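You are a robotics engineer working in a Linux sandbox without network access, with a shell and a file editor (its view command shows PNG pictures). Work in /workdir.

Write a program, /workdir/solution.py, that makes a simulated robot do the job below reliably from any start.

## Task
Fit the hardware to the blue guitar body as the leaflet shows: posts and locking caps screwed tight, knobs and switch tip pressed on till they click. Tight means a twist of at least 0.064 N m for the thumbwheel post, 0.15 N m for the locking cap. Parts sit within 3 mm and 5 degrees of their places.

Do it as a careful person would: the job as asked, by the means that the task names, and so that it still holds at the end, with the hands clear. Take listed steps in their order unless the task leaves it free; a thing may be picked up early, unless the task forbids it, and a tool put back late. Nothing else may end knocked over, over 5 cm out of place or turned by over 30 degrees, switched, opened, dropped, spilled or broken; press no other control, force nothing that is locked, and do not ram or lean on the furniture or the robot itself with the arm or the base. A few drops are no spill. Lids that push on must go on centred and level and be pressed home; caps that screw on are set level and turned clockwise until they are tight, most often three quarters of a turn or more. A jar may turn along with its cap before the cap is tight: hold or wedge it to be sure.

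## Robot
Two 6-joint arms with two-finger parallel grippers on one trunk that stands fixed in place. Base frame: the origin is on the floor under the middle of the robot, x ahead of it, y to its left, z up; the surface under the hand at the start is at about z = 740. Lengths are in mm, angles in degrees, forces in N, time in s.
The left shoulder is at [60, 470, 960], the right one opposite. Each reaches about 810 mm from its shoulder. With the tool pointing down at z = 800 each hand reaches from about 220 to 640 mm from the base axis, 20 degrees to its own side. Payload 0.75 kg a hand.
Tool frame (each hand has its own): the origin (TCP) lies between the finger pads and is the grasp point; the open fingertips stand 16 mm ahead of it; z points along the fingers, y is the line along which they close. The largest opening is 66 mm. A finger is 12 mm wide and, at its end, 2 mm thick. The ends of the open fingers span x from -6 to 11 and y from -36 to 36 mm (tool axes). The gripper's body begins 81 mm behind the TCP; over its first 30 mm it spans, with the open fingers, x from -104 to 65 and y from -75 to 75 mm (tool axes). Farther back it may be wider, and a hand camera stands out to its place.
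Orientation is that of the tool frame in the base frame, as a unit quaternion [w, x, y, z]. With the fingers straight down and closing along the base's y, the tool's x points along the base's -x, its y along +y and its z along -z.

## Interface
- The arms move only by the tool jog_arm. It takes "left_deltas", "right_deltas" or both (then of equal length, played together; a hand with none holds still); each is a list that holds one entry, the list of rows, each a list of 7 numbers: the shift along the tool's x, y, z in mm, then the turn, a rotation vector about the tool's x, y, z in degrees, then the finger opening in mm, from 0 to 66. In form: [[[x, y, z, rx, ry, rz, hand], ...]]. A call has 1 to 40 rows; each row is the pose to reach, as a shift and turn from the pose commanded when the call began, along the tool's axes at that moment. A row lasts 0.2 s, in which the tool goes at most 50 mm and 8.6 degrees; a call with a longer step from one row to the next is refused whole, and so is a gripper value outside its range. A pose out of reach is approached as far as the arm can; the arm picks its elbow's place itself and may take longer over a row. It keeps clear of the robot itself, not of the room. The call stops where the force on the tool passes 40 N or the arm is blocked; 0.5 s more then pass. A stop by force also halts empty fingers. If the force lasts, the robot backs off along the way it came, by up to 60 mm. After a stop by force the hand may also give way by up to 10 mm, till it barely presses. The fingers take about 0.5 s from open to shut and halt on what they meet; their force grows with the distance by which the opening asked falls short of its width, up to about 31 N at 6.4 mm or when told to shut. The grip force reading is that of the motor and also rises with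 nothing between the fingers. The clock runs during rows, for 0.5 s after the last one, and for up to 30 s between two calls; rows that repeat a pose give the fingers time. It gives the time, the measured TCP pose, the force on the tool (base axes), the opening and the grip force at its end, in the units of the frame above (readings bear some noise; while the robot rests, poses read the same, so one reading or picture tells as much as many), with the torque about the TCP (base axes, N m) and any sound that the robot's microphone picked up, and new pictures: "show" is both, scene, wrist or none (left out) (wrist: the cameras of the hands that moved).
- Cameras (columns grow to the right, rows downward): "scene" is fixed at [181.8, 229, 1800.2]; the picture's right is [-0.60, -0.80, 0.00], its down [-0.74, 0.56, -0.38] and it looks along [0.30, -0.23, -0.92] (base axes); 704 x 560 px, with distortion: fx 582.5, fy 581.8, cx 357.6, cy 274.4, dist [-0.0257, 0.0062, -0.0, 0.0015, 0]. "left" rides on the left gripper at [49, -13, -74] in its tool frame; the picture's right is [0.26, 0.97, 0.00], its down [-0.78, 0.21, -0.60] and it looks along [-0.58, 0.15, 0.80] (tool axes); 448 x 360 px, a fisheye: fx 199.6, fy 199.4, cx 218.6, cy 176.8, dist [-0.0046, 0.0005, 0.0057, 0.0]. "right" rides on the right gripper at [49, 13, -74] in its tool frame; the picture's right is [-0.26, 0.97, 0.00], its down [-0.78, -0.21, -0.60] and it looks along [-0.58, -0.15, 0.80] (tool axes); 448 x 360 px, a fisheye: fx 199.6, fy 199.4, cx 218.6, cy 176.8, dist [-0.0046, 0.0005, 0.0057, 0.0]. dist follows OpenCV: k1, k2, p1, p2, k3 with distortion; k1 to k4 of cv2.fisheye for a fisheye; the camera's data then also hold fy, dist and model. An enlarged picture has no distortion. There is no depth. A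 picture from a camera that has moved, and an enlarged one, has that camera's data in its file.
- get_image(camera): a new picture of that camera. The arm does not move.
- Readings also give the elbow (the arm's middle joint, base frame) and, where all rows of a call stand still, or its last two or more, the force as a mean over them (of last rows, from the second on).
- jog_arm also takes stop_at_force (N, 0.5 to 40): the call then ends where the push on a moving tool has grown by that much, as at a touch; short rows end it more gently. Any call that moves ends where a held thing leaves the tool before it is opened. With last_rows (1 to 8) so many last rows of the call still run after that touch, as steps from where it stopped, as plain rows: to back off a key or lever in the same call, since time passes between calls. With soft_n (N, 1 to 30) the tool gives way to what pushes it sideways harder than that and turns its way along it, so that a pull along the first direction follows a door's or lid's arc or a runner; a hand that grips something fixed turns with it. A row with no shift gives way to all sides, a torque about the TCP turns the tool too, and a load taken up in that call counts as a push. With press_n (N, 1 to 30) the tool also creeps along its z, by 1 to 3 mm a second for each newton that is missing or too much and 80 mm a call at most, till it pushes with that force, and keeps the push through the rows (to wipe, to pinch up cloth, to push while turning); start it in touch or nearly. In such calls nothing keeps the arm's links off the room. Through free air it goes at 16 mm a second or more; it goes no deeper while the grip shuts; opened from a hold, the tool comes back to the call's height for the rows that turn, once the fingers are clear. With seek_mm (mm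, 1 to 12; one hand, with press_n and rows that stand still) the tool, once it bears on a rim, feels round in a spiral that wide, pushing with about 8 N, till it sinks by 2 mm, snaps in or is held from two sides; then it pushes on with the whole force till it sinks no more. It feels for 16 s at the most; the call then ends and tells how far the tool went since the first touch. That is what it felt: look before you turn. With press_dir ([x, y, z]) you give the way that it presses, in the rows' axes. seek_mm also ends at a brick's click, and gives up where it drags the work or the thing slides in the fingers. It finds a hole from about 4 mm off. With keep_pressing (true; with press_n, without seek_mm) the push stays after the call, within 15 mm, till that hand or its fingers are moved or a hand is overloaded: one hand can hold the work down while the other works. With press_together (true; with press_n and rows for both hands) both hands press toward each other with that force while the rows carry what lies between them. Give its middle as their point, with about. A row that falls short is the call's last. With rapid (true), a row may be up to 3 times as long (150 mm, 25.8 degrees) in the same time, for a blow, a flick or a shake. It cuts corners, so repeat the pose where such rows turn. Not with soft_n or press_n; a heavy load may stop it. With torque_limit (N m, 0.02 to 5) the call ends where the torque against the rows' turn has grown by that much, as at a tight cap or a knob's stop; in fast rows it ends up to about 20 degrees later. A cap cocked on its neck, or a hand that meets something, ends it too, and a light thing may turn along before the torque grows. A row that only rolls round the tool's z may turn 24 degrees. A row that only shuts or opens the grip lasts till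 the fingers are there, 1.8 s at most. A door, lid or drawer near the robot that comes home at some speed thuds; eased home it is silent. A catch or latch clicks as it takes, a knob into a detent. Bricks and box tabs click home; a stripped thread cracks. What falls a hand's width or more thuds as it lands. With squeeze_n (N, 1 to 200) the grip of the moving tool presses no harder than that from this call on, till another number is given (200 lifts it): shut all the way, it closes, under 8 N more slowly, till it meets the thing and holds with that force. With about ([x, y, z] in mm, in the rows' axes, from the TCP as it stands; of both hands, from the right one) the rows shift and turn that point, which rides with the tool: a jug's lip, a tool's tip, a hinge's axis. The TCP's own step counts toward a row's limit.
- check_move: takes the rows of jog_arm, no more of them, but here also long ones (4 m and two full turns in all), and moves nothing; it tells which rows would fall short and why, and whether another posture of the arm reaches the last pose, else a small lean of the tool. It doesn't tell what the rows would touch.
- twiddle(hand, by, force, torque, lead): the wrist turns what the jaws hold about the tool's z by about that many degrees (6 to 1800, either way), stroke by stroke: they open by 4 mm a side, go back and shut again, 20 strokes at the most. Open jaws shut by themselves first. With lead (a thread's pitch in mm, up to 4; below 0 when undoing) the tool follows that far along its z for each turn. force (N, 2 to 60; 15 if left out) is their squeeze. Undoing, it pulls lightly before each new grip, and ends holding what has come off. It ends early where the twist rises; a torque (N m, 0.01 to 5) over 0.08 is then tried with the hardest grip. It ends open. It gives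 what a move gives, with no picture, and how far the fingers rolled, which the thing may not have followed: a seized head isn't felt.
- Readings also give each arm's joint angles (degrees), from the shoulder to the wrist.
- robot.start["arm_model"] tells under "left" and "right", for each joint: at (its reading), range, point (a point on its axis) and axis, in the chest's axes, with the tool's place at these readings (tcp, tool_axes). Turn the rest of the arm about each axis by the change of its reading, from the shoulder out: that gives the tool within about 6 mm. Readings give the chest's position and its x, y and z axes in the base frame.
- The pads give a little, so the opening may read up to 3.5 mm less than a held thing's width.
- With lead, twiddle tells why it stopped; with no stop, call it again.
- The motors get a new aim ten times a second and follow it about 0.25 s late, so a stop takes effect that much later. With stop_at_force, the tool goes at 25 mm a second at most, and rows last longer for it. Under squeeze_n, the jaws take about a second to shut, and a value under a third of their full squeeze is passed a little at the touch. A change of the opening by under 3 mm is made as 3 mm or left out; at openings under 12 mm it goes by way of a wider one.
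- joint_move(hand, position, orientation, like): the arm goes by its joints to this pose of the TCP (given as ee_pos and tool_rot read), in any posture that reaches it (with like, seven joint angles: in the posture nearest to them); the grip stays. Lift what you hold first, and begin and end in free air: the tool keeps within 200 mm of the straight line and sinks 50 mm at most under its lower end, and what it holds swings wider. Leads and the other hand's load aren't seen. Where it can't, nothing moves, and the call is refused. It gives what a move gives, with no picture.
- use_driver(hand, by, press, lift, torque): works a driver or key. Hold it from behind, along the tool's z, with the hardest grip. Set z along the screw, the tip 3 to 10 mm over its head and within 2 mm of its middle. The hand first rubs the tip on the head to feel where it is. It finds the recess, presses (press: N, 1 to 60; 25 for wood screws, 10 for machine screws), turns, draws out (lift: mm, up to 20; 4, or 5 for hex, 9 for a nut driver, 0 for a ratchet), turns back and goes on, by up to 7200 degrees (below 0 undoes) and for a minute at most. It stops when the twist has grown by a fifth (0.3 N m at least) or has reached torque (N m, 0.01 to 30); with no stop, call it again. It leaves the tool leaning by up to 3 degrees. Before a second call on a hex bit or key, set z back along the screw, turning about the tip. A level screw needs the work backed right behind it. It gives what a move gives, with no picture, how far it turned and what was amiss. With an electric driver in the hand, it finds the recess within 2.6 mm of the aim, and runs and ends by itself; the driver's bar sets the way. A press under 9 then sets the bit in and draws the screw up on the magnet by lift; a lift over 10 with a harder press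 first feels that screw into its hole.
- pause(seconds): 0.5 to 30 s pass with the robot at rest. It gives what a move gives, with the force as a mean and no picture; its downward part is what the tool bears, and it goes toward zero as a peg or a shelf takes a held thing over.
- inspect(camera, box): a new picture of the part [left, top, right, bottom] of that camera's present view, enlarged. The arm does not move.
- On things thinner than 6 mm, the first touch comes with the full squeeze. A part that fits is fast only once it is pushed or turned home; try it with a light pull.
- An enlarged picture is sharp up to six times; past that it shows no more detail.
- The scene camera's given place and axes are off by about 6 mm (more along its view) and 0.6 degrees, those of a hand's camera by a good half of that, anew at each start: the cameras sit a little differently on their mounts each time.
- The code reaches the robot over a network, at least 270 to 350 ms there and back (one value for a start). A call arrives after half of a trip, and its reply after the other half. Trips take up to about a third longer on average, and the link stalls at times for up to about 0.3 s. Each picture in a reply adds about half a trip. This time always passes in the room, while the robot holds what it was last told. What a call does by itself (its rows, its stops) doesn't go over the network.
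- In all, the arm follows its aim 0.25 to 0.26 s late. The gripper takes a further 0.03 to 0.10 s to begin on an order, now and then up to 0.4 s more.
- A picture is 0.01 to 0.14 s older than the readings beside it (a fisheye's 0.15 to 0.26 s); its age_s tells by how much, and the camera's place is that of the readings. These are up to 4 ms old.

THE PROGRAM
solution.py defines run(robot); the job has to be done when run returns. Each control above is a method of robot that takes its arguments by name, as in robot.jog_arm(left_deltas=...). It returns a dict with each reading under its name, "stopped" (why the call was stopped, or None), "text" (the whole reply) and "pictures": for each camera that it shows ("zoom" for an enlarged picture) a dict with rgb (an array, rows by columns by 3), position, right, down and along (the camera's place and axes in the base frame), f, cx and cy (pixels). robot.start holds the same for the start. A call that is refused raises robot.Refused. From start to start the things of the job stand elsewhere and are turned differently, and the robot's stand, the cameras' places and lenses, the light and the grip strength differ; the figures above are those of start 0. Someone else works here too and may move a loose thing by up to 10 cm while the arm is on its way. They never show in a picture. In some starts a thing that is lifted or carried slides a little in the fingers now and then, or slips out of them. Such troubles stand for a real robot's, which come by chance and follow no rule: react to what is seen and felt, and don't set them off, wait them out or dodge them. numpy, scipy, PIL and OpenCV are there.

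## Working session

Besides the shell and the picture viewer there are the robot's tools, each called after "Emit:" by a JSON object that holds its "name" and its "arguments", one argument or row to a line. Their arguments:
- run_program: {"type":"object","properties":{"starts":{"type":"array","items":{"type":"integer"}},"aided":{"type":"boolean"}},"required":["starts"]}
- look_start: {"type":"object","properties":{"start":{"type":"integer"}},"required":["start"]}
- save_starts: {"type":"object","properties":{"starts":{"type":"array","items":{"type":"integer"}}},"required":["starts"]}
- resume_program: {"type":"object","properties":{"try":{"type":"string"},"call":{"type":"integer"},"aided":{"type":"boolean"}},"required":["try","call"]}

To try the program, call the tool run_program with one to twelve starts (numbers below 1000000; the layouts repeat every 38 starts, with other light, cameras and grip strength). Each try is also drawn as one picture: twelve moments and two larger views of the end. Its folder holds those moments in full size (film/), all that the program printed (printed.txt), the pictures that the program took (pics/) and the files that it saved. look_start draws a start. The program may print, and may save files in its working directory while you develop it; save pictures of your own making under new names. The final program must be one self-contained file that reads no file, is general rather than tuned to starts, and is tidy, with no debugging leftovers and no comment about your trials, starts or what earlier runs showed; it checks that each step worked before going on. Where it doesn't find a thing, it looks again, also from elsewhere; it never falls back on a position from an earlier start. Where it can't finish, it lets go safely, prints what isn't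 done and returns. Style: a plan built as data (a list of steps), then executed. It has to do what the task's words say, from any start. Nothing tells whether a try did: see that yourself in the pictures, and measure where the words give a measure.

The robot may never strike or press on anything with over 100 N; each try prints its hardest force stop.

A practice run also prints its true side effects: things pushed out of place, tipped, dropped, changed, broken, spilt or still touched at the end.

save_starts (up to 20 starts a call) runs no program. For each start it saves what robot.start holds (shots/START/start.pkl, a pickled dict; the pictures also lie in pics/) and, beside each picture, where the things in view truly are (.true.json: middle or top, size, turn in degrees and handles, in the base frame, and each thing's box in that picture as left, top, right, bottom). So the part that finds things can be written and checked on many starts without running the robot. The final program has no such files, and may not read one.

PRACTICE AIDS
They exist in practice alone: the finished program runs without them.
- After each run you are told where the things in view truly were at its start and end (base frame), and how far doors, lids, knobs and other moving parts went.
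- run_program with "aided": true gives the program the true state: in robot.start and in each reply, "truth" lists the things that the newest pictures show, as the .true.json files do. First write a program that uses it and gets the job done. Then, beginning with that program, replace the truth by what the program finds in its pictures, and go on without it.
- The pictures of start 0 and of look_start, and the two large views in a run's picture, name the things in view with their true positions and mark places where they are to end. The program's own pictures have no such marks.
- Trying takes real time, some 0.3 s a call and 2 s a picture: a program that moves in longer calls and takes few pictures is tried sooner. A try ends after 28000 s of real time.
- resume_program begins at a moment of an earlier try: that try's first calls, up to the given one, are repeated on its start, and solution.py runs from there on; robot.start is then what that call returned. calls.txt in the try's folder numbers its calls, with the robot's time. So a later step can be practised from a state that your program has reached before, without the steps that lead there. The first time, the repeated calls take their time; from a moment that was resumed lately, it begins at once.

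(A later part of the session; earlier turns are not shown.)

```bash
cd /workdir && cat exp/rec.py exp/x3.py build.py ed.py lg.py st.py sh.py; cat s/d_view.py
```

```text
import pickle, time, os, sys, traceback
np.set_printoptions(precision=2, suppress=True, linewidth=200)
class Rec:
    n = 0; t = 0.0; truth = None
    def __init__(s, robot, first=0):
        s.robot = robot; s.start = robot.start; s.Refused = robot.Refused; Rec.n = first
        s.f = open('log.pkl', 'wb') if type(robot).__name__ != 'Replay' else None
        s.keep('start', {}, robot.start)
    def keep(s, name, k, r):
        Rec.t = r.get('time', Rec.t); Rec.truth = r.get('truth', Rec.truth)
        if s.f:
            r = dict(r); r['pictures'] = {c: {**p, 'rgb': None} for c, p in r.get('pictures', {}).items()}
            pickle.dump((Rec.n, name, k, r), s.f); s.f.flush()
    def __getattr__(s, name):
        def call(**k):
            r = getattr(s.robot, name)(**k); Rec.n += 1; s.keep(name, k, r)
            if r.get('stopped'): say('STOPPED', r['stopped'])
            for line in r.get('text', '').splitlines():
                if 'sound' in line or 'heard' in line or 'click' in line: say('SOUND', line)
            return r
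        return call
def say(*a):
    with open('dev.txt', 'a') as f: print('[%d %.0f]' % (Rec.n, Rec.t), *a, file=f)
def which(robot):
    for s in range(20):
        st = pickle.load(open(f'/workdir/shots/{s}/start.pkl', 'rb'))
        if np.allclose(st['pictures']['scene']['position'], robot.start['pictures']['scene']['position'], atol=.5): return s
class _P(pickle.Pickler):
    def persistent_id(s, o):
        if isinstance(o, Rec): return 'robot'
        if isinstance(o, (type, Kind, Shape)):
            for k, v in globals().items():
                if v is o: return k
def checkpoint(fitter, tag):
    with open(f'state_{Rec.n}_{tag}.pkl', 'wb') as f: _P(f).dump(fitter)
def restore(path, robot):
    class U(pickle.Unpickler):
        def persistent_load(s, k): return robot if k == 'robot' else globals()[k]
    return U(open(path, 'rb')).load()
def brief(p): return '%s %s t%.0f h%.0f sc%.2f' % (p.kind.name, middle_of(p).round(1), angle_between(p.pose[:3, 2], Z), bearing(p.pose[:3, 0 if abs(p.pose[2, 2]) > .9 else 2]), p.score)
def wrap(owner, name, after=None, before=None):
    space = owner if isinstance(owner, dict) else None
    f = space[name] if space else getattr(owner, name)
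    def g(*a, **k):
        b = before(*a, **k) if before else None
        r = f(*a, **k)
        if after: after(r, b, *a, **k)
        return r
    space.__setitem__(name, g) if space else setattr(owner, name, g)
G = globals(); LAST = {'fits': []}
wrap(G, 'fit', lambda r, b, *a, **k: (LAST.update(fit=r, views=a[0]), LAST['fits'].append(r), LAST['fits'].__delitem__(slice(0, -12))))
wrap(G, 'find_parts', lambda r, b, *a, **k: [say('  found', brief(p)) for p in r])
wrap(G, 'find_leaflet', lambda r, b, *a: say('leaflet', r[0][:2, 3], bearing(r[0][:, 0]).round(), round(r[1], 2)))
def lean(T): return '%.0f' % (angle_between(T[:3, 2], -Z) * np.sign(T[2, 0] * -1 + 1e-9))
wrap(G, 'plan', lambda r, b, p, *a: say('plan', brief(p), r.hand.side, 'final' if r.final else 'via %s' % brief(p._replace(pose=r.target)), 'lean', lean(r.source @ r.grasp), lean(r.target @ r.grasp), 'tips', apply(r.grasp, PINCH), 'open', r.opening))
wrap(G, 'best_stroke', lambda r, b, *a: say('stroke', r[0].side, 5 * len(r[1]) - 5, 'lean', lean(r[1][0]), 'tips', apply(r[1][0], PINCH)))
wrap(Lookout, 'calibrate', lambda r, b, s, h: say('calibrated', h.side, len(r), h.model.errors, 'tint %.2f' % h.tint))
wrap(Lookout, 'look_again', lambda r, b, s, h, p: say('  again', brief(r[0]), middle_of(r[0]) - middle_of(p)))
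for _n in ('measure', 'measure_on'):
    wrap(Hold, _n, lambda r, b, s, *a, n=_n: say(' ', n, *np.round(a, 1), change_to(s.seat, b), 'sc %.2f' % max(f.score for f in LAST['fits']), 'y %.2f' % apply(s.seat, s.kind.middle)[1], 'w', s.hand.width), lambda s, *a: (LAST.update(fits=[]), s.seat)[1])
wrap(Fitter, 'sight_body', lambda r, b, s, h, st, *a: say('  body', change_to(r @ st.place(0), st.place(0)), 'sc %.2f seen %.0f' % (LAST['fit'].score, LAST['fit'].seen)))
wrap(Fitter, 'sight_mate', lambda r, b, s, h, st, sh, *a: say('  mate', change_to(r @ st.place(0), sh @ st.place(0)), 'sc %.2f seen %.0f' % (LAST['fit'].score, LAST['fit'].seen)))
wrap(Fitter, 'examine', lambda r, b, s, h, st, *a: say('  examine', st.name, change_to(r[0].pose, st.place(0)), 'sc %.2f seen %.0f' % (r[0].score, r[0].seen), 'TRUE', near(st.kind.name)))
wrap(Hand, 'settle', lambda r, b, h, T, point=PINCH, *a, **k: say('  settle', b[0], '->', apply(h.tool, point) - apply(T, point), change_to(h.tool, T)[3:], Rec.n - b[1], 'calls'), lambda h, T, point=PINCH, *a, **k: (apply(h.tool, point) - apply(T, point), Rec.n))
wrap(Hand, 'sink', lambda r, b, h, d, p: say('  sink %.1f' % d, b, '->', apply(h.tool, p), 'F', h.reply[h.side + '_ft_force']), lambda h, d, p: apply(h.tool, p))
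wrap(Fitter, 'insert', lambda r, b, s, hold, st, mouth, sh: say('  inserted', change_to(hold.pose, sh @ mouth), 'z %.1f' % hold.height))
wrap(Hand, 'push', lambda r, b, h, F, p, q: say('  push', F[-1], h.joints - q, apply(h.tool, p), 'F', h.reply.get(h.side + '_mean force'), h.clicked))
wrap(Hold, 'lower', lambda r, b, s, level: say('  lowered %.1f' % level, s.pose[:3, 3], 'F', s.hand.reply[s.hand.side + '_ft_force']))
wrap(Lookout, 'hunt', lambda r, b, s, k, p: say('  hunted', k.name, len(s.bench.of_kind(k))))
wrap(G, 'best_press', lambda r, b, *a: say('press', r[0].side, 'lean', lean(r[1])))
def near(name): return [t[1:] for t in truths(name) if abs(t[1][1] + 50) < 190 and t[1][2] > 775]
_print = print
def print(*a, **k): _print(*a, **k); k or say('PRINT', *a)
def truths(name=None):
    return [(t['name'], t['centre'], t.get('tilt'), t.get('yaw')) for t in (Rec.truth or []) if name is None or name in t['name']]
def _name(o): return next((k for k, v in G.items() if v is o), None)
def _fit(r, b, views, shape, start, *a, **k):
    who = sys._getframe(2).f_code.co_name
    who = who if who != 'g' else sys._getframe(3).f_code.co_name
    if who not in ('refine', 'calibrate') and not hasattr(G.get('ROBOT'), 'replay_only'):
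        name = next((_name(k) + '.shape' for k in KINDS if k.shape is shape), None) or _name(shape) or next(('PLAN[%d].mate[0]' % i for i, s in enumerate(PLAN) if s.mate[0] is shape), '?')
        with open('fits.pkl', 'ab') as f: pickle.dump((Rec.n, who, name, start, a, tuple(r)), f)
wrap(G, 'fit', _fit)
def _view(v, b, h, picture, screens):
    with open('seen.pkl', 'ab') as f:
        pickle.dump((Rec.n, h.side, v.camera, v.tool, v.tint, h.width, h.opening, [(next((_name(k) + '.screen' for k in KINDS if k.screen is sh), None) or _name(sh), T, m) for sh, T, m in screens], len(v.rgb)), f)
wrap(Hand, 'view_of', _view)
SAD, POSTS, CAPS = [19, 4, 5, 6, 7, 8, 9, 10], [19, 4], [13, 14]
JOBS = {0: SAD[1:], 1: SAD, 16: SAD[1:], 10: SAD, 8: SAD[1:], 6: POSTS, 4: POSTS, 5: CAPS + [19], 18: CAPS + [19], 12: CAPS + [19], 7: [19, 16, 17, 18, 4], 2: [19, 16, 17, 18, 13, 14]}
LIMIT = 680
def scan(r, b, self, hold, step, mouth, shift):
    if step.kind not in (SADDLE, TIP) or LAST.get('scanned', []).count(step.kind) >= 1: return
    LAST['scanned'] = LAST.get('scanned', []) + [step.kind]; hand = hold.hand; level = (shift @ mouth)[2, 3]; seat = hold.height
    hold.measure_on(hold.height); centre = raised(hold.pose, level - hold.height); centre[:3, :3] = (shift @ mouth)[:3, :3]
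    shift = self.sight_mate(hand, step, shift, [hold.screen]); say('SCAN centre', (centre - shift @ mouth)[:3, 3], 'depth', seat - level)
    for off in ([(0, 1), (0, -1.7), (0, 2.4), (0, -3.1), (1.5, 0), (-2.2, 0)] if step.kind is TIP else [(0, .6), (0, -1.1), (0, 1.6), (0, -2.2), (.6, 0), (-1.1, 0), (1.6, 0)]):
        hand.move(*hand.line_to(raised(hand.tool, level - hold.height + 3)), speed=0.3, free=False)
        place = centre @ pose((*off, 0)); point = hold.seat[:3, 3]
        hand.settle(hold.tool_for(pose(-2.5 * hand.dip(point)) @ place), point, (0.3, 1.2, 1.5))
        aimed = hold.pose[:3, 3] + hand.dip(point) * (hold.height - level)
        hand.sink(hold.height - level + 4.5, point); first = hold.pose
        hand.sink(6, point); before = hold.seat; hold.measure_on(hold.height)
        say('SCAN', off, 'aimed', apply(inverse(centre), aimed), 'first', apply(inverse(centre), first[:3, 3]), 'then', apply(inverse(centre), hold.pose[:3, 3]), 'turn', change_to(hold.seat, before)[3:])
    hand.move(*hand.line_to(raised(hand.tool, level - hold.height + 3)), speed=0.3, free=False)
    _insert(self, hold, step._replace(rim=0), mouth, shift)
_insert = Fitter.insert
wrap(Fitter, 'insert', scan)
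def screw(self, hold, step, hover, shift):
    hand, opening = hold.hand, hold.width + 1 + 2 * GAP
    hold.let_go(14)
    if LAST['skip']: return
    self.examine(hand, step, hover)
    _, tools = best_stroke(step.kind, shift @ step.place(step.home), [hand], self.bench.obstacles())
    self.travel(hand, raised(tools[0], 14), opening=opening)
    hand.move(*hand.line_to(tools[0]), speed=0.4)
    def stroke(tools, limit, squeeze, speed=1):
        hand.settle(tools[0], within=(1.3, 1.2, 4)); b = hand.tool
        ok = hand.move(*map(hand.model.joints, tools[1:]), speed=speed, free=False, grip=0, squeeze_n=squeeze, torque_limit=limit)
        a = abs(turn_of(hand.tool @ inverse(b))[2]); r = hand.reply
        if total > 1300: hand.zoom(ball(apply(hand.tool, PINCH), 22))
        say('TURN %.0f +%.0f lim %.2f sq %d' % (total, a, limit, squeeze), 'ok' if ok else 'STOP', 'T', r[hand.side + '_ft_torque'], 'w', hand.width, r[hand.side + '_finger_force'], near(LAST['name']) if total > 1300 else '')
        hand.move(*[hand.within_reach(raised(tool, 3)) for tool in tools[min(int(a / 5), len(tools) - 2):0:-1]], hand.model.joints(tools[0]), grip=opening)
        return a
    total, post = 0, step.kind is POST
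    for limit in [0.03, 0.05, 0.08, 0.11] + [0.15, 0.11, 0.08, 0.15, 0.2] * 10:
        total += stroke(tools, limit, 10 if post else 200)
        if total > 1560: break
    for limit, squeeze in [(0.05, 10), (0.08, 10), (0.11, 10), (0.08, 16), (0.12, 16), (0.16, 16)] * post + [(l, 200) for l in (0.12, 0.16, 0.2, 0.24, 0.28, 0.34, 0.42, 0.55)]:
        stroke(tools[:9], limit, squeeze, 0.6)
    hand.move(*hand.line_to(raised(hand.tool, 14)), speed=0.6)
    self.examine(hand, step, hover)
PLAN = [s._replace(fasten=screw) if s.fasten is Fitter.screw else s for s in PLAN]
def run(robot):
    s = which(robot); robot = Rec(robot); t0 = time.process_time(); n = 0; LAST['skip'] = 6 in JOBS[s]
    if LAST['skip']:
        for k in range(4, 13):
            p = PLAN[k]; PLAN[k] = p._replace(home=p.home + 3.3) if k < 6 else p._replace(mouth=p.mouth + 3.3, seat=p.seat + 3.3, home=p.home + 3.3, mate=(p.mate[0], raised(p.mate[1], 3.3), p.mate[2]))
    try:
        fitter = Fitter(robot); fitter.prepare(); say('cpu', time.process_time() - t0, sorted(p.kind.name[:3] for p in fitter.bench.loose), len(fitter.bench.loose))
        for k in JOBS[s]:
            if Rec.t > LIMIT - (250 if k in (4, 13, 14) else 60): break
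            step = PLAN[k]; say('STEP', step.name); LAST.update(name=step.kind.name, radius=step.kind.radius, turned=0)
            if k in (4, 6, 7, 14, 19): checkpoint(fitter, k)
            try: fitter.carry_out(step)
            except Trouble as e: say('FAILED', e)
    except Exception: say(traceback.format_exc()); _print(traceback.format_exc()[-100:])
    say('cpu', time.process_time() - t0)
ATTEMPTS = 4
_choose = Fitter.advance
def advance(self, *a):
    if Rec.t > LIMIT: raise RuntimeError('late')
    return _choose(self, *a)
Fitter.advance = advance
import sys,glob
t=''.join(open(f).read() for f in sorted(glob.glob('/workdir/s/*.py')))
for a in sys.argv[1:]: t+='\n\n'+open(f'/workdir/exp/{a}.py').read()
open('/workdir/solution.py','w').write(t); compile(t,'solution.py','exec'); print(len(t.splitlines()),'lines')
def sub(f,a,b):
    f='/workdir/s/'+f+'.py'; t=open(f).read(); assert t.count(a)==1,(f,a,t.count(a)); open(f,'w').write(t.replace(a,b))
def between(f,a,b,new):
    f='/workdir/s/'+f+'.py'; t=open(f).read(); assert t.count(a)==1,(f,a,t.count(a)); i=t.index(a); j=t.index(b,i+1) if b else len(t); open(f,'w').write(t[:i]+new+t[j:])
import sys,re
for run in sys.argv[2:]:
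    print('==',run)
    for l in open(f'/workdir/runs/{run}/dev.txt'):
        if re.search(sys.argv[1],l): print(re.sub(r'\[ ','[',re.sub(r' +',' ',l.rstrip()))[:200].replace('thumbwheel ','').replace('locking ',''))
import sys,re
for run in sys.argv[1:]:
    print('==',run); L=open(f'/workdir/runs/{run}/dev.txt').read().splitlines(); out=[]
    for i,l in enumerate(L):
        if 'turned ' in l and 'lag' in l:
            m=re.search(r'T \[(.*?)\]',l); t=m.group(1).split(',')[2]; z=re.findall(r'\(\[(.*?)\], (\d+), (.*?)\)',L[i+1]) if ' true ' in L[i+1] else []; j=re.search(r'lag \[(.*?)\]',l).group(1).split()[5]
            out.append('%s:%s|%s|%s'%(re.search(r'turned (\d+)',l).group(1),t.strip(),j,z[-1][0].split(',')[2].strip()[:-2]+'/'+z[-1][2][:-2] if z else ''))
        elif re.search('stroke|squeeze|inserted|SOUND|STOP|examine|PRINT',l):
            if out: print('   ','  '.join(out)); out=[]
            print(re.sub(' +',' ',l)[:190])
"""sh.py RUN call call ... : show pictures of calls"""
from d import *
def pics_of(run):
    C=[l.split() for l in open(f'/workdir/runs/{run}/calls.txt')]
    Z_=sorted(glob.glob(f'/workdir/runs/{run}/pics/*_zoom.png'),key=lambda f:int(f.split('/')[-1].split('_')[0]))
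    return dict(zip([int(c[0]) for c in C if c[3]=='inspect'],Z_))
if __name__=='__main__':
    P=pics_of(sys.argv[1]); ims=[]; want=[]
    for a in sys.argv[2:]: want+=[n for n in P if int(a.split('-')[0])<=n<=int(a.split('-')[-1])]
    for n in want:
        im=cv2.resize(np.array(Image.open(P[n]).convert('RGB')),(300,300),interpolation=cv2.INTER_AREA); cv2.putText(im,str(n),(3,14),0,.5,(255,255,0),1); ims.append(im)
    save('a',tile(ims,min(5,len(ims)))); print(len(ims))

# -------------------------------------------------------------------- vision

Fit = namedtuple('Fit', 'pose score information seen')
Edges = namedtuple('Edges', 'points pixels normals slopes weights outward')


def shrunk(picture, factor):
    """An enlarged picture at a coarser scale."""
    size = 4 * round(len(picture['rgb']) * min(factor, 1) / 4)
    factor = size / len(picture['rgb'])
    return {**picture, 'rgb': cv2.resize(picture['rgb'], (size, size), interpolation=cv2.INTER_AREA), 'f': picture['f'] * factor,
            'cx': (picture['cx'] + 0.5) * factor - 0.5, 'cy': (picture['cy'] + 0.5) * factor - 0.5}


class View:
    """A picture, the pose of its camera, and the shapes that stand in the way."""

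    def __init__(self, picture, camera, screens=(), tint=0.0):
        self.rgb, self.camera, self.screens, self.tint = picture['rgb'], camera, list(screens), tint
        self.focal = np.array([picture['f'], picture.get('fy', picture['f'])])
        self.centre = np.array([picture['cx'], picture['cy']])
        self.fisheye = picture.get('model') == 'fisheye'
        self.bend = np.r_[picture['dist'][::-1], 1] if self.fisheye else None
        self.size = np.array(self.rgb.shape[1::-1])
        self.use(self.rgb)

    def use(self, image):
        """Take the edges from this image."""
        image = cv2.GaussianBlur(np.atleast_3d(image).astype(np.float32), (0, 0), 0.8)
        self.slope = [cv2.Sobel(image, cv2.CV_32F, *axis, scale=1 / 8) for axis in ((1, 0), (0, 1))]
        self.grain = 1.5 + 3 * np.median(norm(np.dstack(self.slope), axis=2))

    @property
    def eye(self):
        return self.camera[:3, 3]

    def project(self, points):
        local = apply(inverse(self.camera), points)
        side, ahead = local[..., :2], local[..., 2:]
        if self.fisheye:
            angle = np.arctan2(norm(side, axis=-1, keepdims=True), ahead)
            return unit(side) * angle * np.polyval(self.bend, angle ** 2) * self.focal + self.centre
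        return side / np.maximum(ahead, 1e-3) * self.focal + self.centre

    def rays(self, pixels):
        side = (np.asarray(pixels, float) - self.centre) / self.focal
        ahead = np.ones_like(side[..., :1])
        if self.fisheye:
            angle = spread = norm(side, axis=-1, keepdims=True)
            for _ in range(4):
                angle = spread / np.polyval(self.bend, angle ** 2)
            side, ahead = unit(side) * np.sin(angle), np.cos(angle)
        return unit(np.concatenate([side, ahead], axis=-1)) @ self.camera[:3, :3].T

    def on_level(self, pixels, z):
        rays = self.rays(pixels)
        return self.eye + rays * (z - self.eye[2]) / np.minimum(rays[..., 2:], -1e-3)

    def sample(self, image, points):
        """The values of an image of this view at the points."""
        columns, rows = np.clip(self.project(points) + 0.5, 0, self.size - 1).astype(int).T
        return image[rows, columns]

    def shows(self, points, border=3):
        """Which of the points lie in the picture with nothing in front of them."""
        pixels = self.project(points)
        shown = ((pixels > border) & (pixels < self.size - 1 - border)).all(axis=1)
        if self.fisheye:
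            shown &= norm(pixels - self.centre, axis=1) < 1.05 * self.focal[0]
        for shape, place, margin in self.screens:
            back = inverse(place)
            shown[shown] = ~shape.hides(apply(back, points[shown]), apply(back, self.eye), margin)
        return shown

    def edges_of(self, shape, place):
        """Where the shape's edges would lie in the picture, and how they move with it."""
        seen, silhouette = shape.visible_edges(apply(inverse(place), self.eye))
        points = apply(place, shape.points[seen])
        shown = self.shows(points)
        seen, points = seen[shown], points[shown]
        pixels, *shifted = self.project(points + 0.01 * np.eye(4, 3, -1)[:, None])
        rates = np.stack(shifted - pixels, axis=-1) / 0.01
        steps = np.einsum('nij,nj->ni', rates, shape.steps[seen] @ place[:3, :3].T)
        normals = unit(steps[:, ::-1] * [1, -1])
        slopes = np.einsum('ni,nij->nj', normals, rates)
        outward = np.sign((slopes * ((shape.left + shape.right)[seen] @ place[:3, :3].T)).sum(axis=1))
        return Edges(points, pixels, normals, slopes, np.minimum(norm(steps, axis=1) / 4, 1),
                     outward * silhouette[shown])

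    def edges_near(self, edges, reach):
        """The offsets and strengths of the picture's edges across each expected one."""
        offsets = np.arange(-np.ceil(reach) - 1, np.ceil(reach) + 2)
        where = (edges.pixels[:, None] + offsets[:, None] * edges.normals[:, None]).astype(np.float32)
        dx, dy = (np.atleast_3d(cv2.remap(slope, where, None, cv2.INTER_LINEAR)) for slope in self.slope)
        nx, ny = edges.normals.T[:, :, None, None]
        across, along = norm(dx * nx + dy * ny, axis=2), norm(dx * ny - dy * nx, axis=2)
        before, here, after = across[:, :-2], across[:, 1:-1], across[:, 2:]
        peak = (here > before) & (here >= after)
        clean = (np.maximum(here - along[:, 1:-1], 0) / self.grain) ** 2
        shift = 0.5 * (before - after) / np.minimum(before - 2 * here + after, -1e-6)
        return offsets[1:-1] + shift * peak, peak * clean / (1 + clean)


def fit(views, shape, start, spread, reach, expected=None):
    """The pose near the start at which the shape's edges match the pictures best.

    spread: the standard deviations (or covariance) of the pose about the expected one.
    reach: how many pixels off the edges may be at the start.
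    """
    expected = start if expected is None else expected
    prior = np.diag([*np.ones(6), 1 / 0.4, shape.radius / 0.3]) ** 2     # also unknown: the blur's width, the exact size
    prior[:6, :6] = np.linalg.inv(np.diag(np.square(spread)) if np.ndim(spread) == 1 else spread)
    place, looks = start, np.zeros(2)
    while True:
        reach = max(reach, 3)
        sampled = [(view, view.edges_of(shape, place)) for view in views]
        sampled = [(edges, *view.edges_near(edges, reach)) for view, edges in sampled if len(edges.points)]
        if not sampled:
            return Fit(place, 0.0, np.zeros((6, 6)), 0.0)
        edges = Edges(*map(np.concatenate, zip(*[sample[0] for sample in sampled])))
        offsets, strengths = (np.vstack([sample[k] for sample in sampled]) for k in (1, 2))
        rates = np.c_[edges.slopes, np.radians(np.cross(edges.points - place[:3, 3], edges.slopes)), edges.outward,
                      ((edges.points - apply(place, shape.points.mean(axis=0))) * edges.slopes).sum(axis=1)]
        pull = prior @ np.r_[change_to(expected, place), 0, 0]
        change = np.r_[np.zeros(6), looks]
        for width in np.geomspace(reach / 2.2, reach / 4.5, 5):
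            match = strengths * np.exp(-0.5 * ((offsets - (rates @ change)[:, None]) / width) ** 2)
            share = match / (match.sum(axis=1, keepdims=True) + 0.15) * edges.weights[:, None] / width ** 2
            information = rates.T @ (rates * share.sum(axis=1, keepdims=True))
            change = np.linalg.solve(information + prior, rates.T @ (share * offsets).sum(axis=1) + pull)
        place, looks = moved(place, change[:6]), change[6:]
        if reach == 3:
            break
        reach /= 1.7
    match = strengths * np.exp(-0.5 * (offsets - (rates @ change)[:, None]) ** 2)
    information = information[:6, :6] - information[:6, 6:] @ np.linalg.solve((information + prior)[6:, 6:], information[6:, :6])
    return Fit(place, np.average(match.max(axis=1), weights=edges.weights), information, edges.weights.sum())
```

```bash
cd /workdir && cat s/a_geometry.py s/b_shapes.py s/f_kinematics.py
```

```text
"""Fits the hardware to the guitar body.

All poses are 4 x 4 matrices in the guitar's frame: the origin is the middle of the
bridge pickup's cavity on the body's top, z points up and the neck lies toward -y.
Lengths are in mm, angles in degrees.
"""
import functools
import itertools
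from collections import namedtuple

import cv2
import numpy as np
from scipy.optimize import least_squares
from scipy.spatial import ConvexHull
from scipy.spatial.transform import Rotation


class Trouble(Exception):
    """A step did not work out."""


# ------------------------------------------------------------------ geometry

X, Y, Z = np.eye(3)
norm = np.linalg.norm


def unit(v):
    return np.asarray(v, float) / (norm(v, axis=-1, keepdims=True) + 1e-12)


def turn(vector):
    """The rotation matrix of a rotation vector."""
    return cv2.Rodrigues(np.radians(np.asarray(vector, float)))[0]


def turn_of(matrix):
    """The rotation vector of a rotation or pose matrix."""
    return Rotation.from_matrix(matrix[:3, :3]).as_rotvec(degrees=True)


def pose(place=(0, 0, 0), rotation=np.eye(3)):
    matrix = np.eye(4)
    matrix[:3, :3], matrix[:3, 3] = rotation, place
    return matrix


def inverse(matrix):
    return pose(-matrix[:3, :3].T @ matrix[:3, 3], matrix[:3, :3].T)


def apply(matrix, points):
    return np.asarray(points, float) @ matrix[:3, :3].T + matrix[:3, 3]


def moved(matrix, change):
    """A pose shifted by change[:3] and turned about its own origin by change[3:]."""
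    return pose(matrix[:3, 3] + change[:3], turn(change[3:]) @ matrix[:3, :3])


def moved_about(matrix, point, change):
    """A pose turned about a point by change[3:], and shifted by change[:3]."""
    return moved(pose(point), change) @ pose(-point) @ matrix


def change_to(goal, matrix):
    """The change that moves a pose to the goal."""
    return np.r_[goal[:3, 3] - matrix[:3, 3], turn_of(goal[:3, :3] @ matrix[:3, :3].T)]


def raised(matrix, height):
    return pose(Z * height) @ matrix


def spread_about(pivot, place, deviations):
    """The covariance of a pose that may shift along, and turn about, the axes of a pivot."""
    lever = np.kron(np.eye(2), pivot[:3, :3])
    lever[:3, 3:] = np.radians(np.cross(pivot[:3, :3].T, place[:3, 3] - pivot[:3, 3])).T
    return lever @ np.diag(np.square(deviations)) @ lever.T


def ball(point, radius):
    return point + radius * np.vstack([np.eye(3), -np.eye(3)])


def ramp(values, start, end):
    return np.clip((values - start) / (end - start), 0, 1)


def angle_between(a, b):
    return np.degrees(np.arccos(np.clip(unit(a) @ unit(b), -1, 1)))


def bearing(vector):
    return np.degrees(np.arctan2(vector[1], vector[0]))


# -------------------------------------------------------------------- shapes

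def circle(radius, z, at=(0, 0), sides=32):
    angles = np.arange(sides) * 2 * np.pi / sides
    return np.c_[at[0] + radius * np.cos(angles), at[1] + radius * np.sin(angles), np.full(sides, float(z))]


def oblong(half_x, half_y, z, at=(0, 0), radius=0.0):
    """The outline of a level rectangle with rounded corners."""
    arc = np.radians(np.linspace(0, 90, 6 if radius else 1))
    points = [(sx * (half_x - radius) + radius * np.cos(a + k * np.pi / 2),
               sy * (half_y - radius) + radius * np.sin(a + k * np.pi / 2))
              for k, (sx, sy) in enumerate(((1, 1), (-1, 1), (-1, -1), (1, -1))) for a in arc]
    return np.c_[np.add(points, at), np.full(len(points), float(z))]


def lathe(*profile, at=(0, 0), sides=32):
    """A round solid, from pairs of radius and height."""
    return np.vstack([circle(radius, z, at, sides) for radius, z in profile])


def block(half_x, half_y, bottom, top, at=(0, 0), radius=0.0):
    return np.vstack([oblong(half_x, half_y, z, at, radius) for z in (bottom, top)])


class Shape:
    """Convex solids, and closed outlines that face the way their points wind."""

    def __init__(self, solids, outlines=(), spacing=1.0):
        self.solids, self.outlines, self.planes, edges = [], outlines, [], []
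        for points in solids:
            hull = ConvexHull(points)
            self.solids.append(points[hull.vertices])
            self.planes.append(np.unique(hull.equations.round(5) + 0.0, axis=0))
            normals = hull.equations[:, :3]
            for face, (corners, neighbours) in enumerate(zip(hull.simplices, hull.neighbors)):
                edges += [(*points[np.delete(corners, k)], normals[face], normals[other])
                          for k, other in enumerate(neighbours)
                          if other > face and normals[face] @ normals[other] < 0.99999]
        for points in outlines:
            following = np.roll(points, -1, axis=0)
            facing = unit(np.cross(points, following).sum(axis=0))
            edges += [(a, b, facing, facing) for a, b in zip(points, following)]
        samples = []
        for a, b, left, right in edges:
            count = int(norm(b - a) / spacing + 0.999)
            samples += [(a + (b - a) * (k + 0.5) / count, (b - a) / count, left, right) for k in range(count)]
        self.points, self.steps, self.left, self.right = np.array(samples).transpose(1, 0, 2)
        self.sharp = (self.left * self.right).sum(axis=1) < np.cos(np.radians(35))
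        self.sharp |= (self.left == self.right).all(axis=1)
        self.radius = norm(self.points, axis=1).max()

    def hides(self, points, eye, margin=-0.15):
        """Which of the points the solids, grown by the margin, hide from the eye."""
        hidden = np.zeros(len(points), bool)
        for planes in self.planes:
            outside = points @ planes[:, :3].T + planes[:, 3] - margin
            rate = (eye - points) @ planes[:, :3].T
            crossing = -outside / np.where(abs(rate) < 1e-9, 1e-9, rate)
            enter = np.where(rate < 0, crossing, 0).max(axis=1)
            leave = np.where(rate >= 0, crossing, 1).min(axis=1)
            hidden |= np.maximum(enter, 0) < np.minimum(leave, 1)
        return hidden

    def cast(self, eye, rays):
        """For each ray from the eye, the solid that it meets first (-1 for none) and the normal there."""
        nearest, solids, normals = np.full(len(rays), np.inf), np.full(len(rays), -1), np.zeros_like(rays)
        for number, planes in enumerate(self.planes):
            rate = planes[:, :3] @ rays.T + 1e-12
            crossing = -(planes[:, :3] @ eye + planes[:, 3])[:, None] / rate
            entries, leave = np.where(rate < 0, crossing, 0), np.where(rate < 0, np.inf, crossing).min(axis=0)
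            hit = np.flatnonzero(entries.max(axis=0) < np.minimum(leave, nearest))
            nearest[hit], solids[hit] = entries[:, hit].max(axis=0), number
            normals[hit] = planes[entries[:, hit].argmax(axis=0), :3]
        return solids, normals

    def visible_edges(self, eye):
        """The edge samples seen from the eye, and whether each lies on a silhouette."""
        sight = eye - self.points
        left, right = (sight * self.left).sum(axis=1) > 0, (sight * self.right).sum(axis=1) > 0
        seen = np.flatnonzero((left != right) | (self.sharp & left & right))
        if len(self.planes) > 1 or self.sharp.all():
            seen = seen[~self.hides(self.points[seen], eye)]
        return seen, (left != right)[seen]



def joined(*groups, spacing=1.0):
    """One shape made of copies of others. Each group is a shape, a height and its places."""
    copies = [(shape, (*at, z)) for shape, z, places in groups for at in places]
    return Shape([solid + shift for shape, shift in copies for solid in shape.solids],
                 [outline + shift for shape, shift in copies for outline in shape.outlines], spacing)

# ---------------------------------------------------------------- kinematics

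SIDES = {'left': -1, 'right': 1}
JOINT_AXES = np.array([Z, Y, Y, Z, Y, Z])
LINKS = np.array([[0, 0, 0], [59.55, 0, 300], [0, 0, 300], [0, 0, 0], [0, 0, 0], [0, 0, 199.74]])
JOINT_RANGE = np.array([[-150, -95, 20, -160, 12, -168], [150, 66, 168, 160, 120, 168]])
LONGEST_SPAN = 592
MOUNTS = {'left': pose((48.63, -12.85, -73.8), turn((-31.18, -23.96, 72.45))),
          'right': pose((48.63, 12.85, -73.8), turn((-25.72, -33.37, 100.82)))}


def chain(joints):
    """The joints' axes and origins and the tool's pose, seen from the shoulder."""
    rotation, place, axes, origins = np.eye(3), np.zeros(3), [], []
    for angle, axis, link in zip(joints, JOINT_AXES, LINKS):
        axes.append(rotation @ axis)
        origins.append(place)
        rotation = rotation @ turn(axis * angle)
        place = place + rotation @ link
    return np.array(axes), np.array(origins), pose(place, rotation)


def forward(joints):
    return chain(joints)[2]


def span_of(tools):
    """How far the wrist is from the shoulder."""
    return norm(tools[..., :3, 3] - LINKS[5, 2] * tools[..., :3, 2], axis=-1)


def backward(tools):
    """The joint angles for tool poses seen from the shoulder; NaN beyond the arm's reach."""
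    wrist = tools[..., :3, 3] - LINKS[5, 2] * tools[..., :3, 2]
    upper, lower, span = norm(LINKS[1]), norm(LINKS[2]), span_of(tools)
    span = np.where((span > 10) & (span < upper + lower), span, np.nan)
    crank = np.arctan2(LINKS[1, 0], LINKS[1, 2])
    waist = np.arctan2(wrist[..., 1], wrist[..., 0])
    shoulder = np.arccos(wrist[..., 2] / span) - np.arccos((upper ** 2 + span ** 2 - lower ** 2) / (2 * upper * span))
    elbow = np.arccos((span ** 2 - upper ** 2 - lower ** 2) / (2 * upper * lower))
    cos, sin, cos_pitch, sin_pitch = np.cos(waist), np.sin(waist), np.cos(shoulder + elbow), np.sin(shoulder + elbow)
    forearm = np.stack([cos * cos_pitch, sin * cos_pitch, -sin_pitch, -sin, cos, 0 * cos,
                        cos * sin_pitch, sin * sin_pitch, cos_pitch], axis=-1).reshape(*cos.shape, 3, 3)
    rest = np.moveaxis(forearm @ tools[..., :3, :3], (-2, -1), (0, 1))
    return np.degrees(np.stack([waist, shoulder - crank, elbow + crank, np.arctan2(rest[1, 2], rest[0, 2]),
                                np.arccos(rest[2, 2].clip(-1, 1)), np.arctan2(rest[2, 1], -rest[2, 0])], axis=-1))


def jacobian(joints):
    """The tool's shift and turn for one degree of each joint."""
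    axes, origins, tool = chain(joints)
    return np.vstack([np.radians(np.cross(axes, tool[:3, 3] - origins)).T, axes.T])


def weight_on(joints):
    """Gravity's torque about each joint, roughly in N m."""
    axes, origins, tool = chain(joints)
    centres = np.array([0.65 * origins[2], (origins[2] + origins[3]) / 2, apply(tool, (-15, 0, -110))])
    carried = np.array([[1, 1, 1], [1, 1, 1], [0, 1, 1], [0, 0, 1], [0, 0, 1], [0, 0, 1]])
    levers = carried @ centres - carried.sum(axis=1, keepdims=True) * origins
    return (axes[:, 1] * levers[:, 0] - axes[:, 0] * levers[:, 1]) / 100


class Calibration:
    """Where a hand and its camera truly are, as learnt from pictures of known shapes."""

    SHIFT, OFFSET, FLEX, MOUNT = slice(0, 3), slice(3, 9), slice(9, 15), slice(15, 21)
    SPREAD = np.r_[70, 70, 4, 2, 0.7, 0.8, 3, 3, 3, 1e-3, 0.05, 0.1, 0.3, 0.3, 0.3, 3.5, 3.5, 4, 0.3, 0.3, 0.3]
    PLAY = np.r_[0.35, 0.35, 0.35, 0.1, 0.1, 0.1]

    def __init__(self, side, shoulder):
        self.side, self.nominal = side, shoulder
        self.errors, self.sightings = np.zeros(len(self.SPREAD)), []
        self.covariance = np.diag(self.SPREAD ** 2)

    @property
    def shoulder(self):
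        return pose(self.errors[self.SHIFT]) @ self.nominal

    @property
    def mount(self):
        return moved(MOUNTS[self.side], self.errors[self.MOUNT])

    def bend(self, joints):
        return self.errors[self.OFFSET] + self.errors[self.FLEX] * weight_on(joints)

    def tool(self, joints):
        return self.shoulder @ forward(joints + self.bend(joints))

    def camera(self, joints):
        return self.tool(joints) @ self.mount

    def joints(self, tool):
        """The joint readings at which the tool truly has this pose."""
        true = backward(inverse(self.shoulder) @ tool)
        return true if np.isnan(true[0]) else true - self.bend(true - self.errors[self.OFFSET])

    def strain(self, tools):
        """The rough joint readings for many tool poses, and how awkward each pose is; infinite out of reach."""
        tools = inverse(self.shoulder) @ tools
        joints, span = backward(tools) - self.errors[self.OFFSET], span_of(tools)
        room = np.minimum(joints - JOINT_RANGE[0], JOINT_RANGE[1] - joints).min(axis=-1)
        return joints, np.where((room > 0) & (span < LONGEST_SPAN), ramp(span, 560, 600) ** 2 + ramp(room, 15, 0), np.inf)

    def note(self, joints, seen, information):
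        """Add a shape's pose as the camera saw it: the body's, or with no joints the fingers'."""
        self.sightings.append((joints, seen, information))

    def misfits(self, errors):
        self.errors = errors
        rows = [errors / self.SPREAD]
        for joints, seen, information in self.sightings:
            camera = self.mount if joints is None else self.camera(joints)
            rows.append(information @ change_to(np.eye(4), camera @ seen))
        return np.concatenate(rows)

    def solve(self):
        result = least_squares(self.misfits, self.errors, x_scale=self.SPREAD, loss='soft_l1', f_scale=2, max_nfev=12)
        self.errors, self.covariance = result.x, np.linalg.inv(result.jac.T @ result.jac)

    def weigh(self, found, eye, play):
        """The weights for a fit's misfit, allowing for the play of the arm."""
        covariance = np.linalg.inv(found.information / 4 + np.eye(6) * 1e-4) + spread_about(pose(eye), np.eye(4), play)
        return np.linalg.cholesky(np.linalg.inv(covariance)).T
```

```bash
cd /workdir && cat off.py d.py; ls runs; ls pics | head -80; ls shots/0
```

```text
from d import *
exec(open('/workdir/exp/rec.py').read().split('def brief')[0].replace("np.set_printoptions","(lambda **k:0)"))
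def brief(p): return '%s %s t%.0f h%.0f sc%.2f' % (p.kind.name, middle_of(p).round(1), angle_between(p.pose[:3, 2], Z), bearing(p.pose[:3, 0 if abs(p.pose[2, 2]) > .9 else 2]), p.score)
def load(path):
    class U(pickle.Unpickler):
        def persistent_load(s,k): return None if k=='robot' else globals()[k]
        def find_class(s,m,n): return globals()[n.split('.')[0]] if 'run_path' in m or m in('prog','__main__') else super().find_class(m,n)
    return U(open(path,'rb')).load()
def pics_of(run):
    C=[l.split() for l in open(f'/workdir/runs/{run}/calls.txt')]
    Z_=sorted(glob.glob(f'/workdir/runs/{run}/pics/*_zoom.png'),key=lambda f:int(f.split('/')[-1].split('_')[0]))
    return dict(zip([int(c[0]) for c in C if c[3]=='inspect'],Z_))
def pic(f): return {**json.load(open(f[:-3]+'json')),'rgb':np.array(Image.open(f).convert('RGB'))}
def stream(f):
    L=[]
    if os.path.exists(f):
        with open(f,'rb') as h:
            while True:
                try: L.append(pickle.load(h))
                except EOFError: break
    return L
class Run:
    def __init__(s,run):
        s.run=run; s.P=pics_of(run); s.S={r[0]:r for r in stream(f'/workdir/runs/{run}/seen.pkl')}; s.F=stream(f'/workdir/runs/{run}/fits.pkl')
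    def view(s,n,known=None):
        _,side,cam,tool,tint,w,o,scr,*size=s.S[n]; p=pic(s.P[n]); p=shrunk(p,size[0]/len(p['rgb'])) if size else p
        v=View(p,cam,[(gripper_shape(w),tool,.5 if o<w else 2)]+[(eval(k),T,m) for k,T,m in scr if k],tint); v.tool=tool; v.n=n; v.side=side; v.run=s.run
        if known is not None: classify(v,known)
        return v
def small(im,n=300): return cv2.resize(np.clip(im,0,255).astype(np.uint8),(n,n),interpolation=cv2.INTER_AREA)
def cls(v): return v.classes*255*(.4+.6*v.free[...,None])+30*v.free[...,None]
def label(im,t): cv2.putText(im,t,(3,14),0,.42,(0,0,0),3); cv2.putText(im,t,(3,14),0,.42,(255,255,255),1); return im
def coarser(v,p,finest=float(os.environ.get('FINE',4))):
    w=View(shrunk({'rgb':v.rgb,'f':v.focal[0],'cx':v.centre[0],'cy':v.centre[1]},finest/scale_at(v,p)),v.camera,v.screens,v.tint); w.tool=v.tool; return w
def cls(v): return np.dstack([v.classes[...,0],np.maximum(v.classes[...,1],.5*v.classes[...,3]),v.classes[...,2]])*255*(.4+.6*v.free[...,None])+30*v.free[...,None]
import sys,pickle,json,os,glob,time
from PIL import Image
for _f in sorted(glob.glob('/workdir/s/*.py')): exec(compile(open(_f).read(),_f,'exec'))
np.set_printoptions(precision=2,suppress=True,linewidth=200)
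def save(name,im): Image.fromarray(np.clip(im,0,255).astype(np.uint8)).save('/workdir/pics/'+name+'.png')
def tile(ims,n):
    h=max(i.shape[0] for i in ims); w=max(i.shape[1] for i in ims)
    W=np.zeros((h*((len(ims)+n-1)//n),w*n,3),np.uint8)
    for k,i in enumerate(ims):
        if i.ndim==2: i=np.dstack([i]*3)
        W[k//n*h:k//n*h+i.shape[0],k%n*w:k%n*w+i.shape[1]]=np.clip(i,0,255)
    return W
def draw(v,items,text='',k=1,crop=None):
    im=cv2.resize(v.rgb,None,fx=k,fy=k,interpolation=cv2.INTER_CUBIC).copy()
    for i,(sh,T) in enumerate(items):
        e=v.edges_of(sh,T)
        for u in e.pixels: 
            a=np.round((u+.5)*k-.5).astype(int); im[a[1],a[0]]=[(0,255,0),(255,0,255),(0,255,255),(255,255,0)][i%4]
    if crop is not None:
        c,r=crop; c=np.clip((np.array(c)*k).astype(int),r,np.array(im.shape[1::-1])-r); im=im[c[1]-r:c[1]+r,c[0]-r:c[0]+r].copy()
    cv2.putText(im,text,(3,14),0,.45,(0,0,0),3); cv2.putText(im,text,(3,14),0,.45,(255,255,255),1); return im
def ortho(v,z,x0,x1,y0,y1,s):
    A,B=np.meshgrid(np.arange(x1,x0,-s),np.arange(y1,y0,-s),indexing='ij')
    return cv2.remap(v.rgb,v.project(np.stack([A,B,np.full_like(A,z,float)],-1)).astype(np.float32),None,cv2.INTER_LINEAR)
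OFF={0:(0,0),1:(50,0),2:(50,-100),3:(50,-100),4:(100,0),5:(50,0),6:(100,-150),7:(50,0),8:(0,-100),9:(50,-100),10:(50,-50),11:(50,0),12:(100,0),13:(0,-100),14:(0,0),15:(0,-50),16:(50,0),17:(50,-50),18:(0,0),19:(100,-50)}
from scipy.spatial import cKDTree
def tune(build,p0,sd,groups,reaches=(8,6,4,3,3,3),quiet=False):
    """groups: list of dict(views=[(view,key)], pose, cov, exp); build(p,key)->Shape"""
    p=np.array(p0,float); n=len(p); sd=np.broadcast_to(sd,n)
    for reach in reaches:
        keys={k for g in groups for v,k in g['views']}
        S={k:build(p,k) for k in keys}; SP={k:[build(p+.02*np.eye(n)[j],k) for j in range(n)] for k in keys}
        H=np.diag(1/sd**2); b=(p0-p)/sd**2; subs=[]; sc=[]
        for g in groups:
            T=g['pose']; Js=[];ws=[];rs=[]
            for v,k in g['views']:
                e=v.edges_of(S[k],T)
                if not len(e.points): continue
                off,st=v.edges_near(e,reach); sg=reach/3.2; m=st*np.exp(-.5*(off/sg)**2); w=m.sum(1)/(m.sum(1)+.15)*e.weights/sg**2; r=(m*off).sum(1)/(m.sum(1)+1e-9)
                sc.append(np.average(m.max(1),weights=e.weights))
                J=np.zeros((len(r),n))
                for j in range(n):
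                    e2=v.edges_of(SP[k][j],T); dd,i=cKDTree(np.c_[e2.points,abs(e2.normals)*3]).query(np.c_[e.points,abs(e.normals)*3])
                    J[:,j]=np.clip(((e2.pixels[i]-e.pixels)*e.normals).sum(1)/.02,-60,60)*(dd<3)*(abs((e2.normals[i]*e.normals).sum(1))>.98)
                    J[abs(J[:,j])>4*norm(e.slopes,axis=1),j]=0
                Js.append(np.c_[J,e.slopes,np.radians(np.cross(e.points-T[:3,3],e.slopes)),e.outward]); ws.append(w); rs.append(r)
            J=np.vstack(Js); w=np.concatenate(ws)/4; r=np.concatenate(rs)
            A=J.T@(J*w[:,None]); c=J.T@(w*r); P=np.eye(7)/.25**2; cov=np.array(g['cov'],float); P[:6,:6]=np.linalg.inv(np.diag(cov**2) if cov.ndim==1 else cov)
            A[n:,n:]+=P; c[n:]+=P@np.r_[change_to(g['exp'],T),0]
            H+=A[:n,:n]-A[:n,n:]@np.linalg.solve(A[n:,n:],A[n:,:n]); b+=c[:n]-A[:n,n:]@np.linalg.solve(A[n:,n:],c[n:]); subs.append((A,c))
        x=np.linalg.solve(H,b); p+=x
        for g,(A,c) in zip(groups,subs):
            y=np.linalg.solve(A[n:,n:],c[n:]-A[n:,:n]@x); g['pose']=moved(g['pose'],y[:6]); g['bloom']=y[6]
    if not quiet: print('p',p,'\n  sd',np.sqrt(np.diag(np.linalg.inv(H))),'score',np.mean(sc).round(2))
    return p
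002_start0
003_start0
004_start0
004_start1
004_start2
005_start0
005_start1
006_start0
006_start2
007_start0
007_start1
007_start10
007_start11
007_start12
007_start15
007_start18
007_start19
007_start2
007_start4
007_start6
007_start8
008_start0
008_start14
009_start0
009_start1
009_start10
009_start11
009_start12
009_start16
009_start18
009_start2
009_start4
009_start5
009_start6
009_start7
010_start0
010_start5
010_start7
011_start0
011_start1
011_start10
011_start12
011_start16
011_start18
011_start2
011_start4
011_start5
011_start6
011_start7
011_start8
a.png
b.png
c.png
d.png
m0.png
m1.png
o.png
z0.png
z1.png
z2.png
z3.png
pics
start.pkl
```

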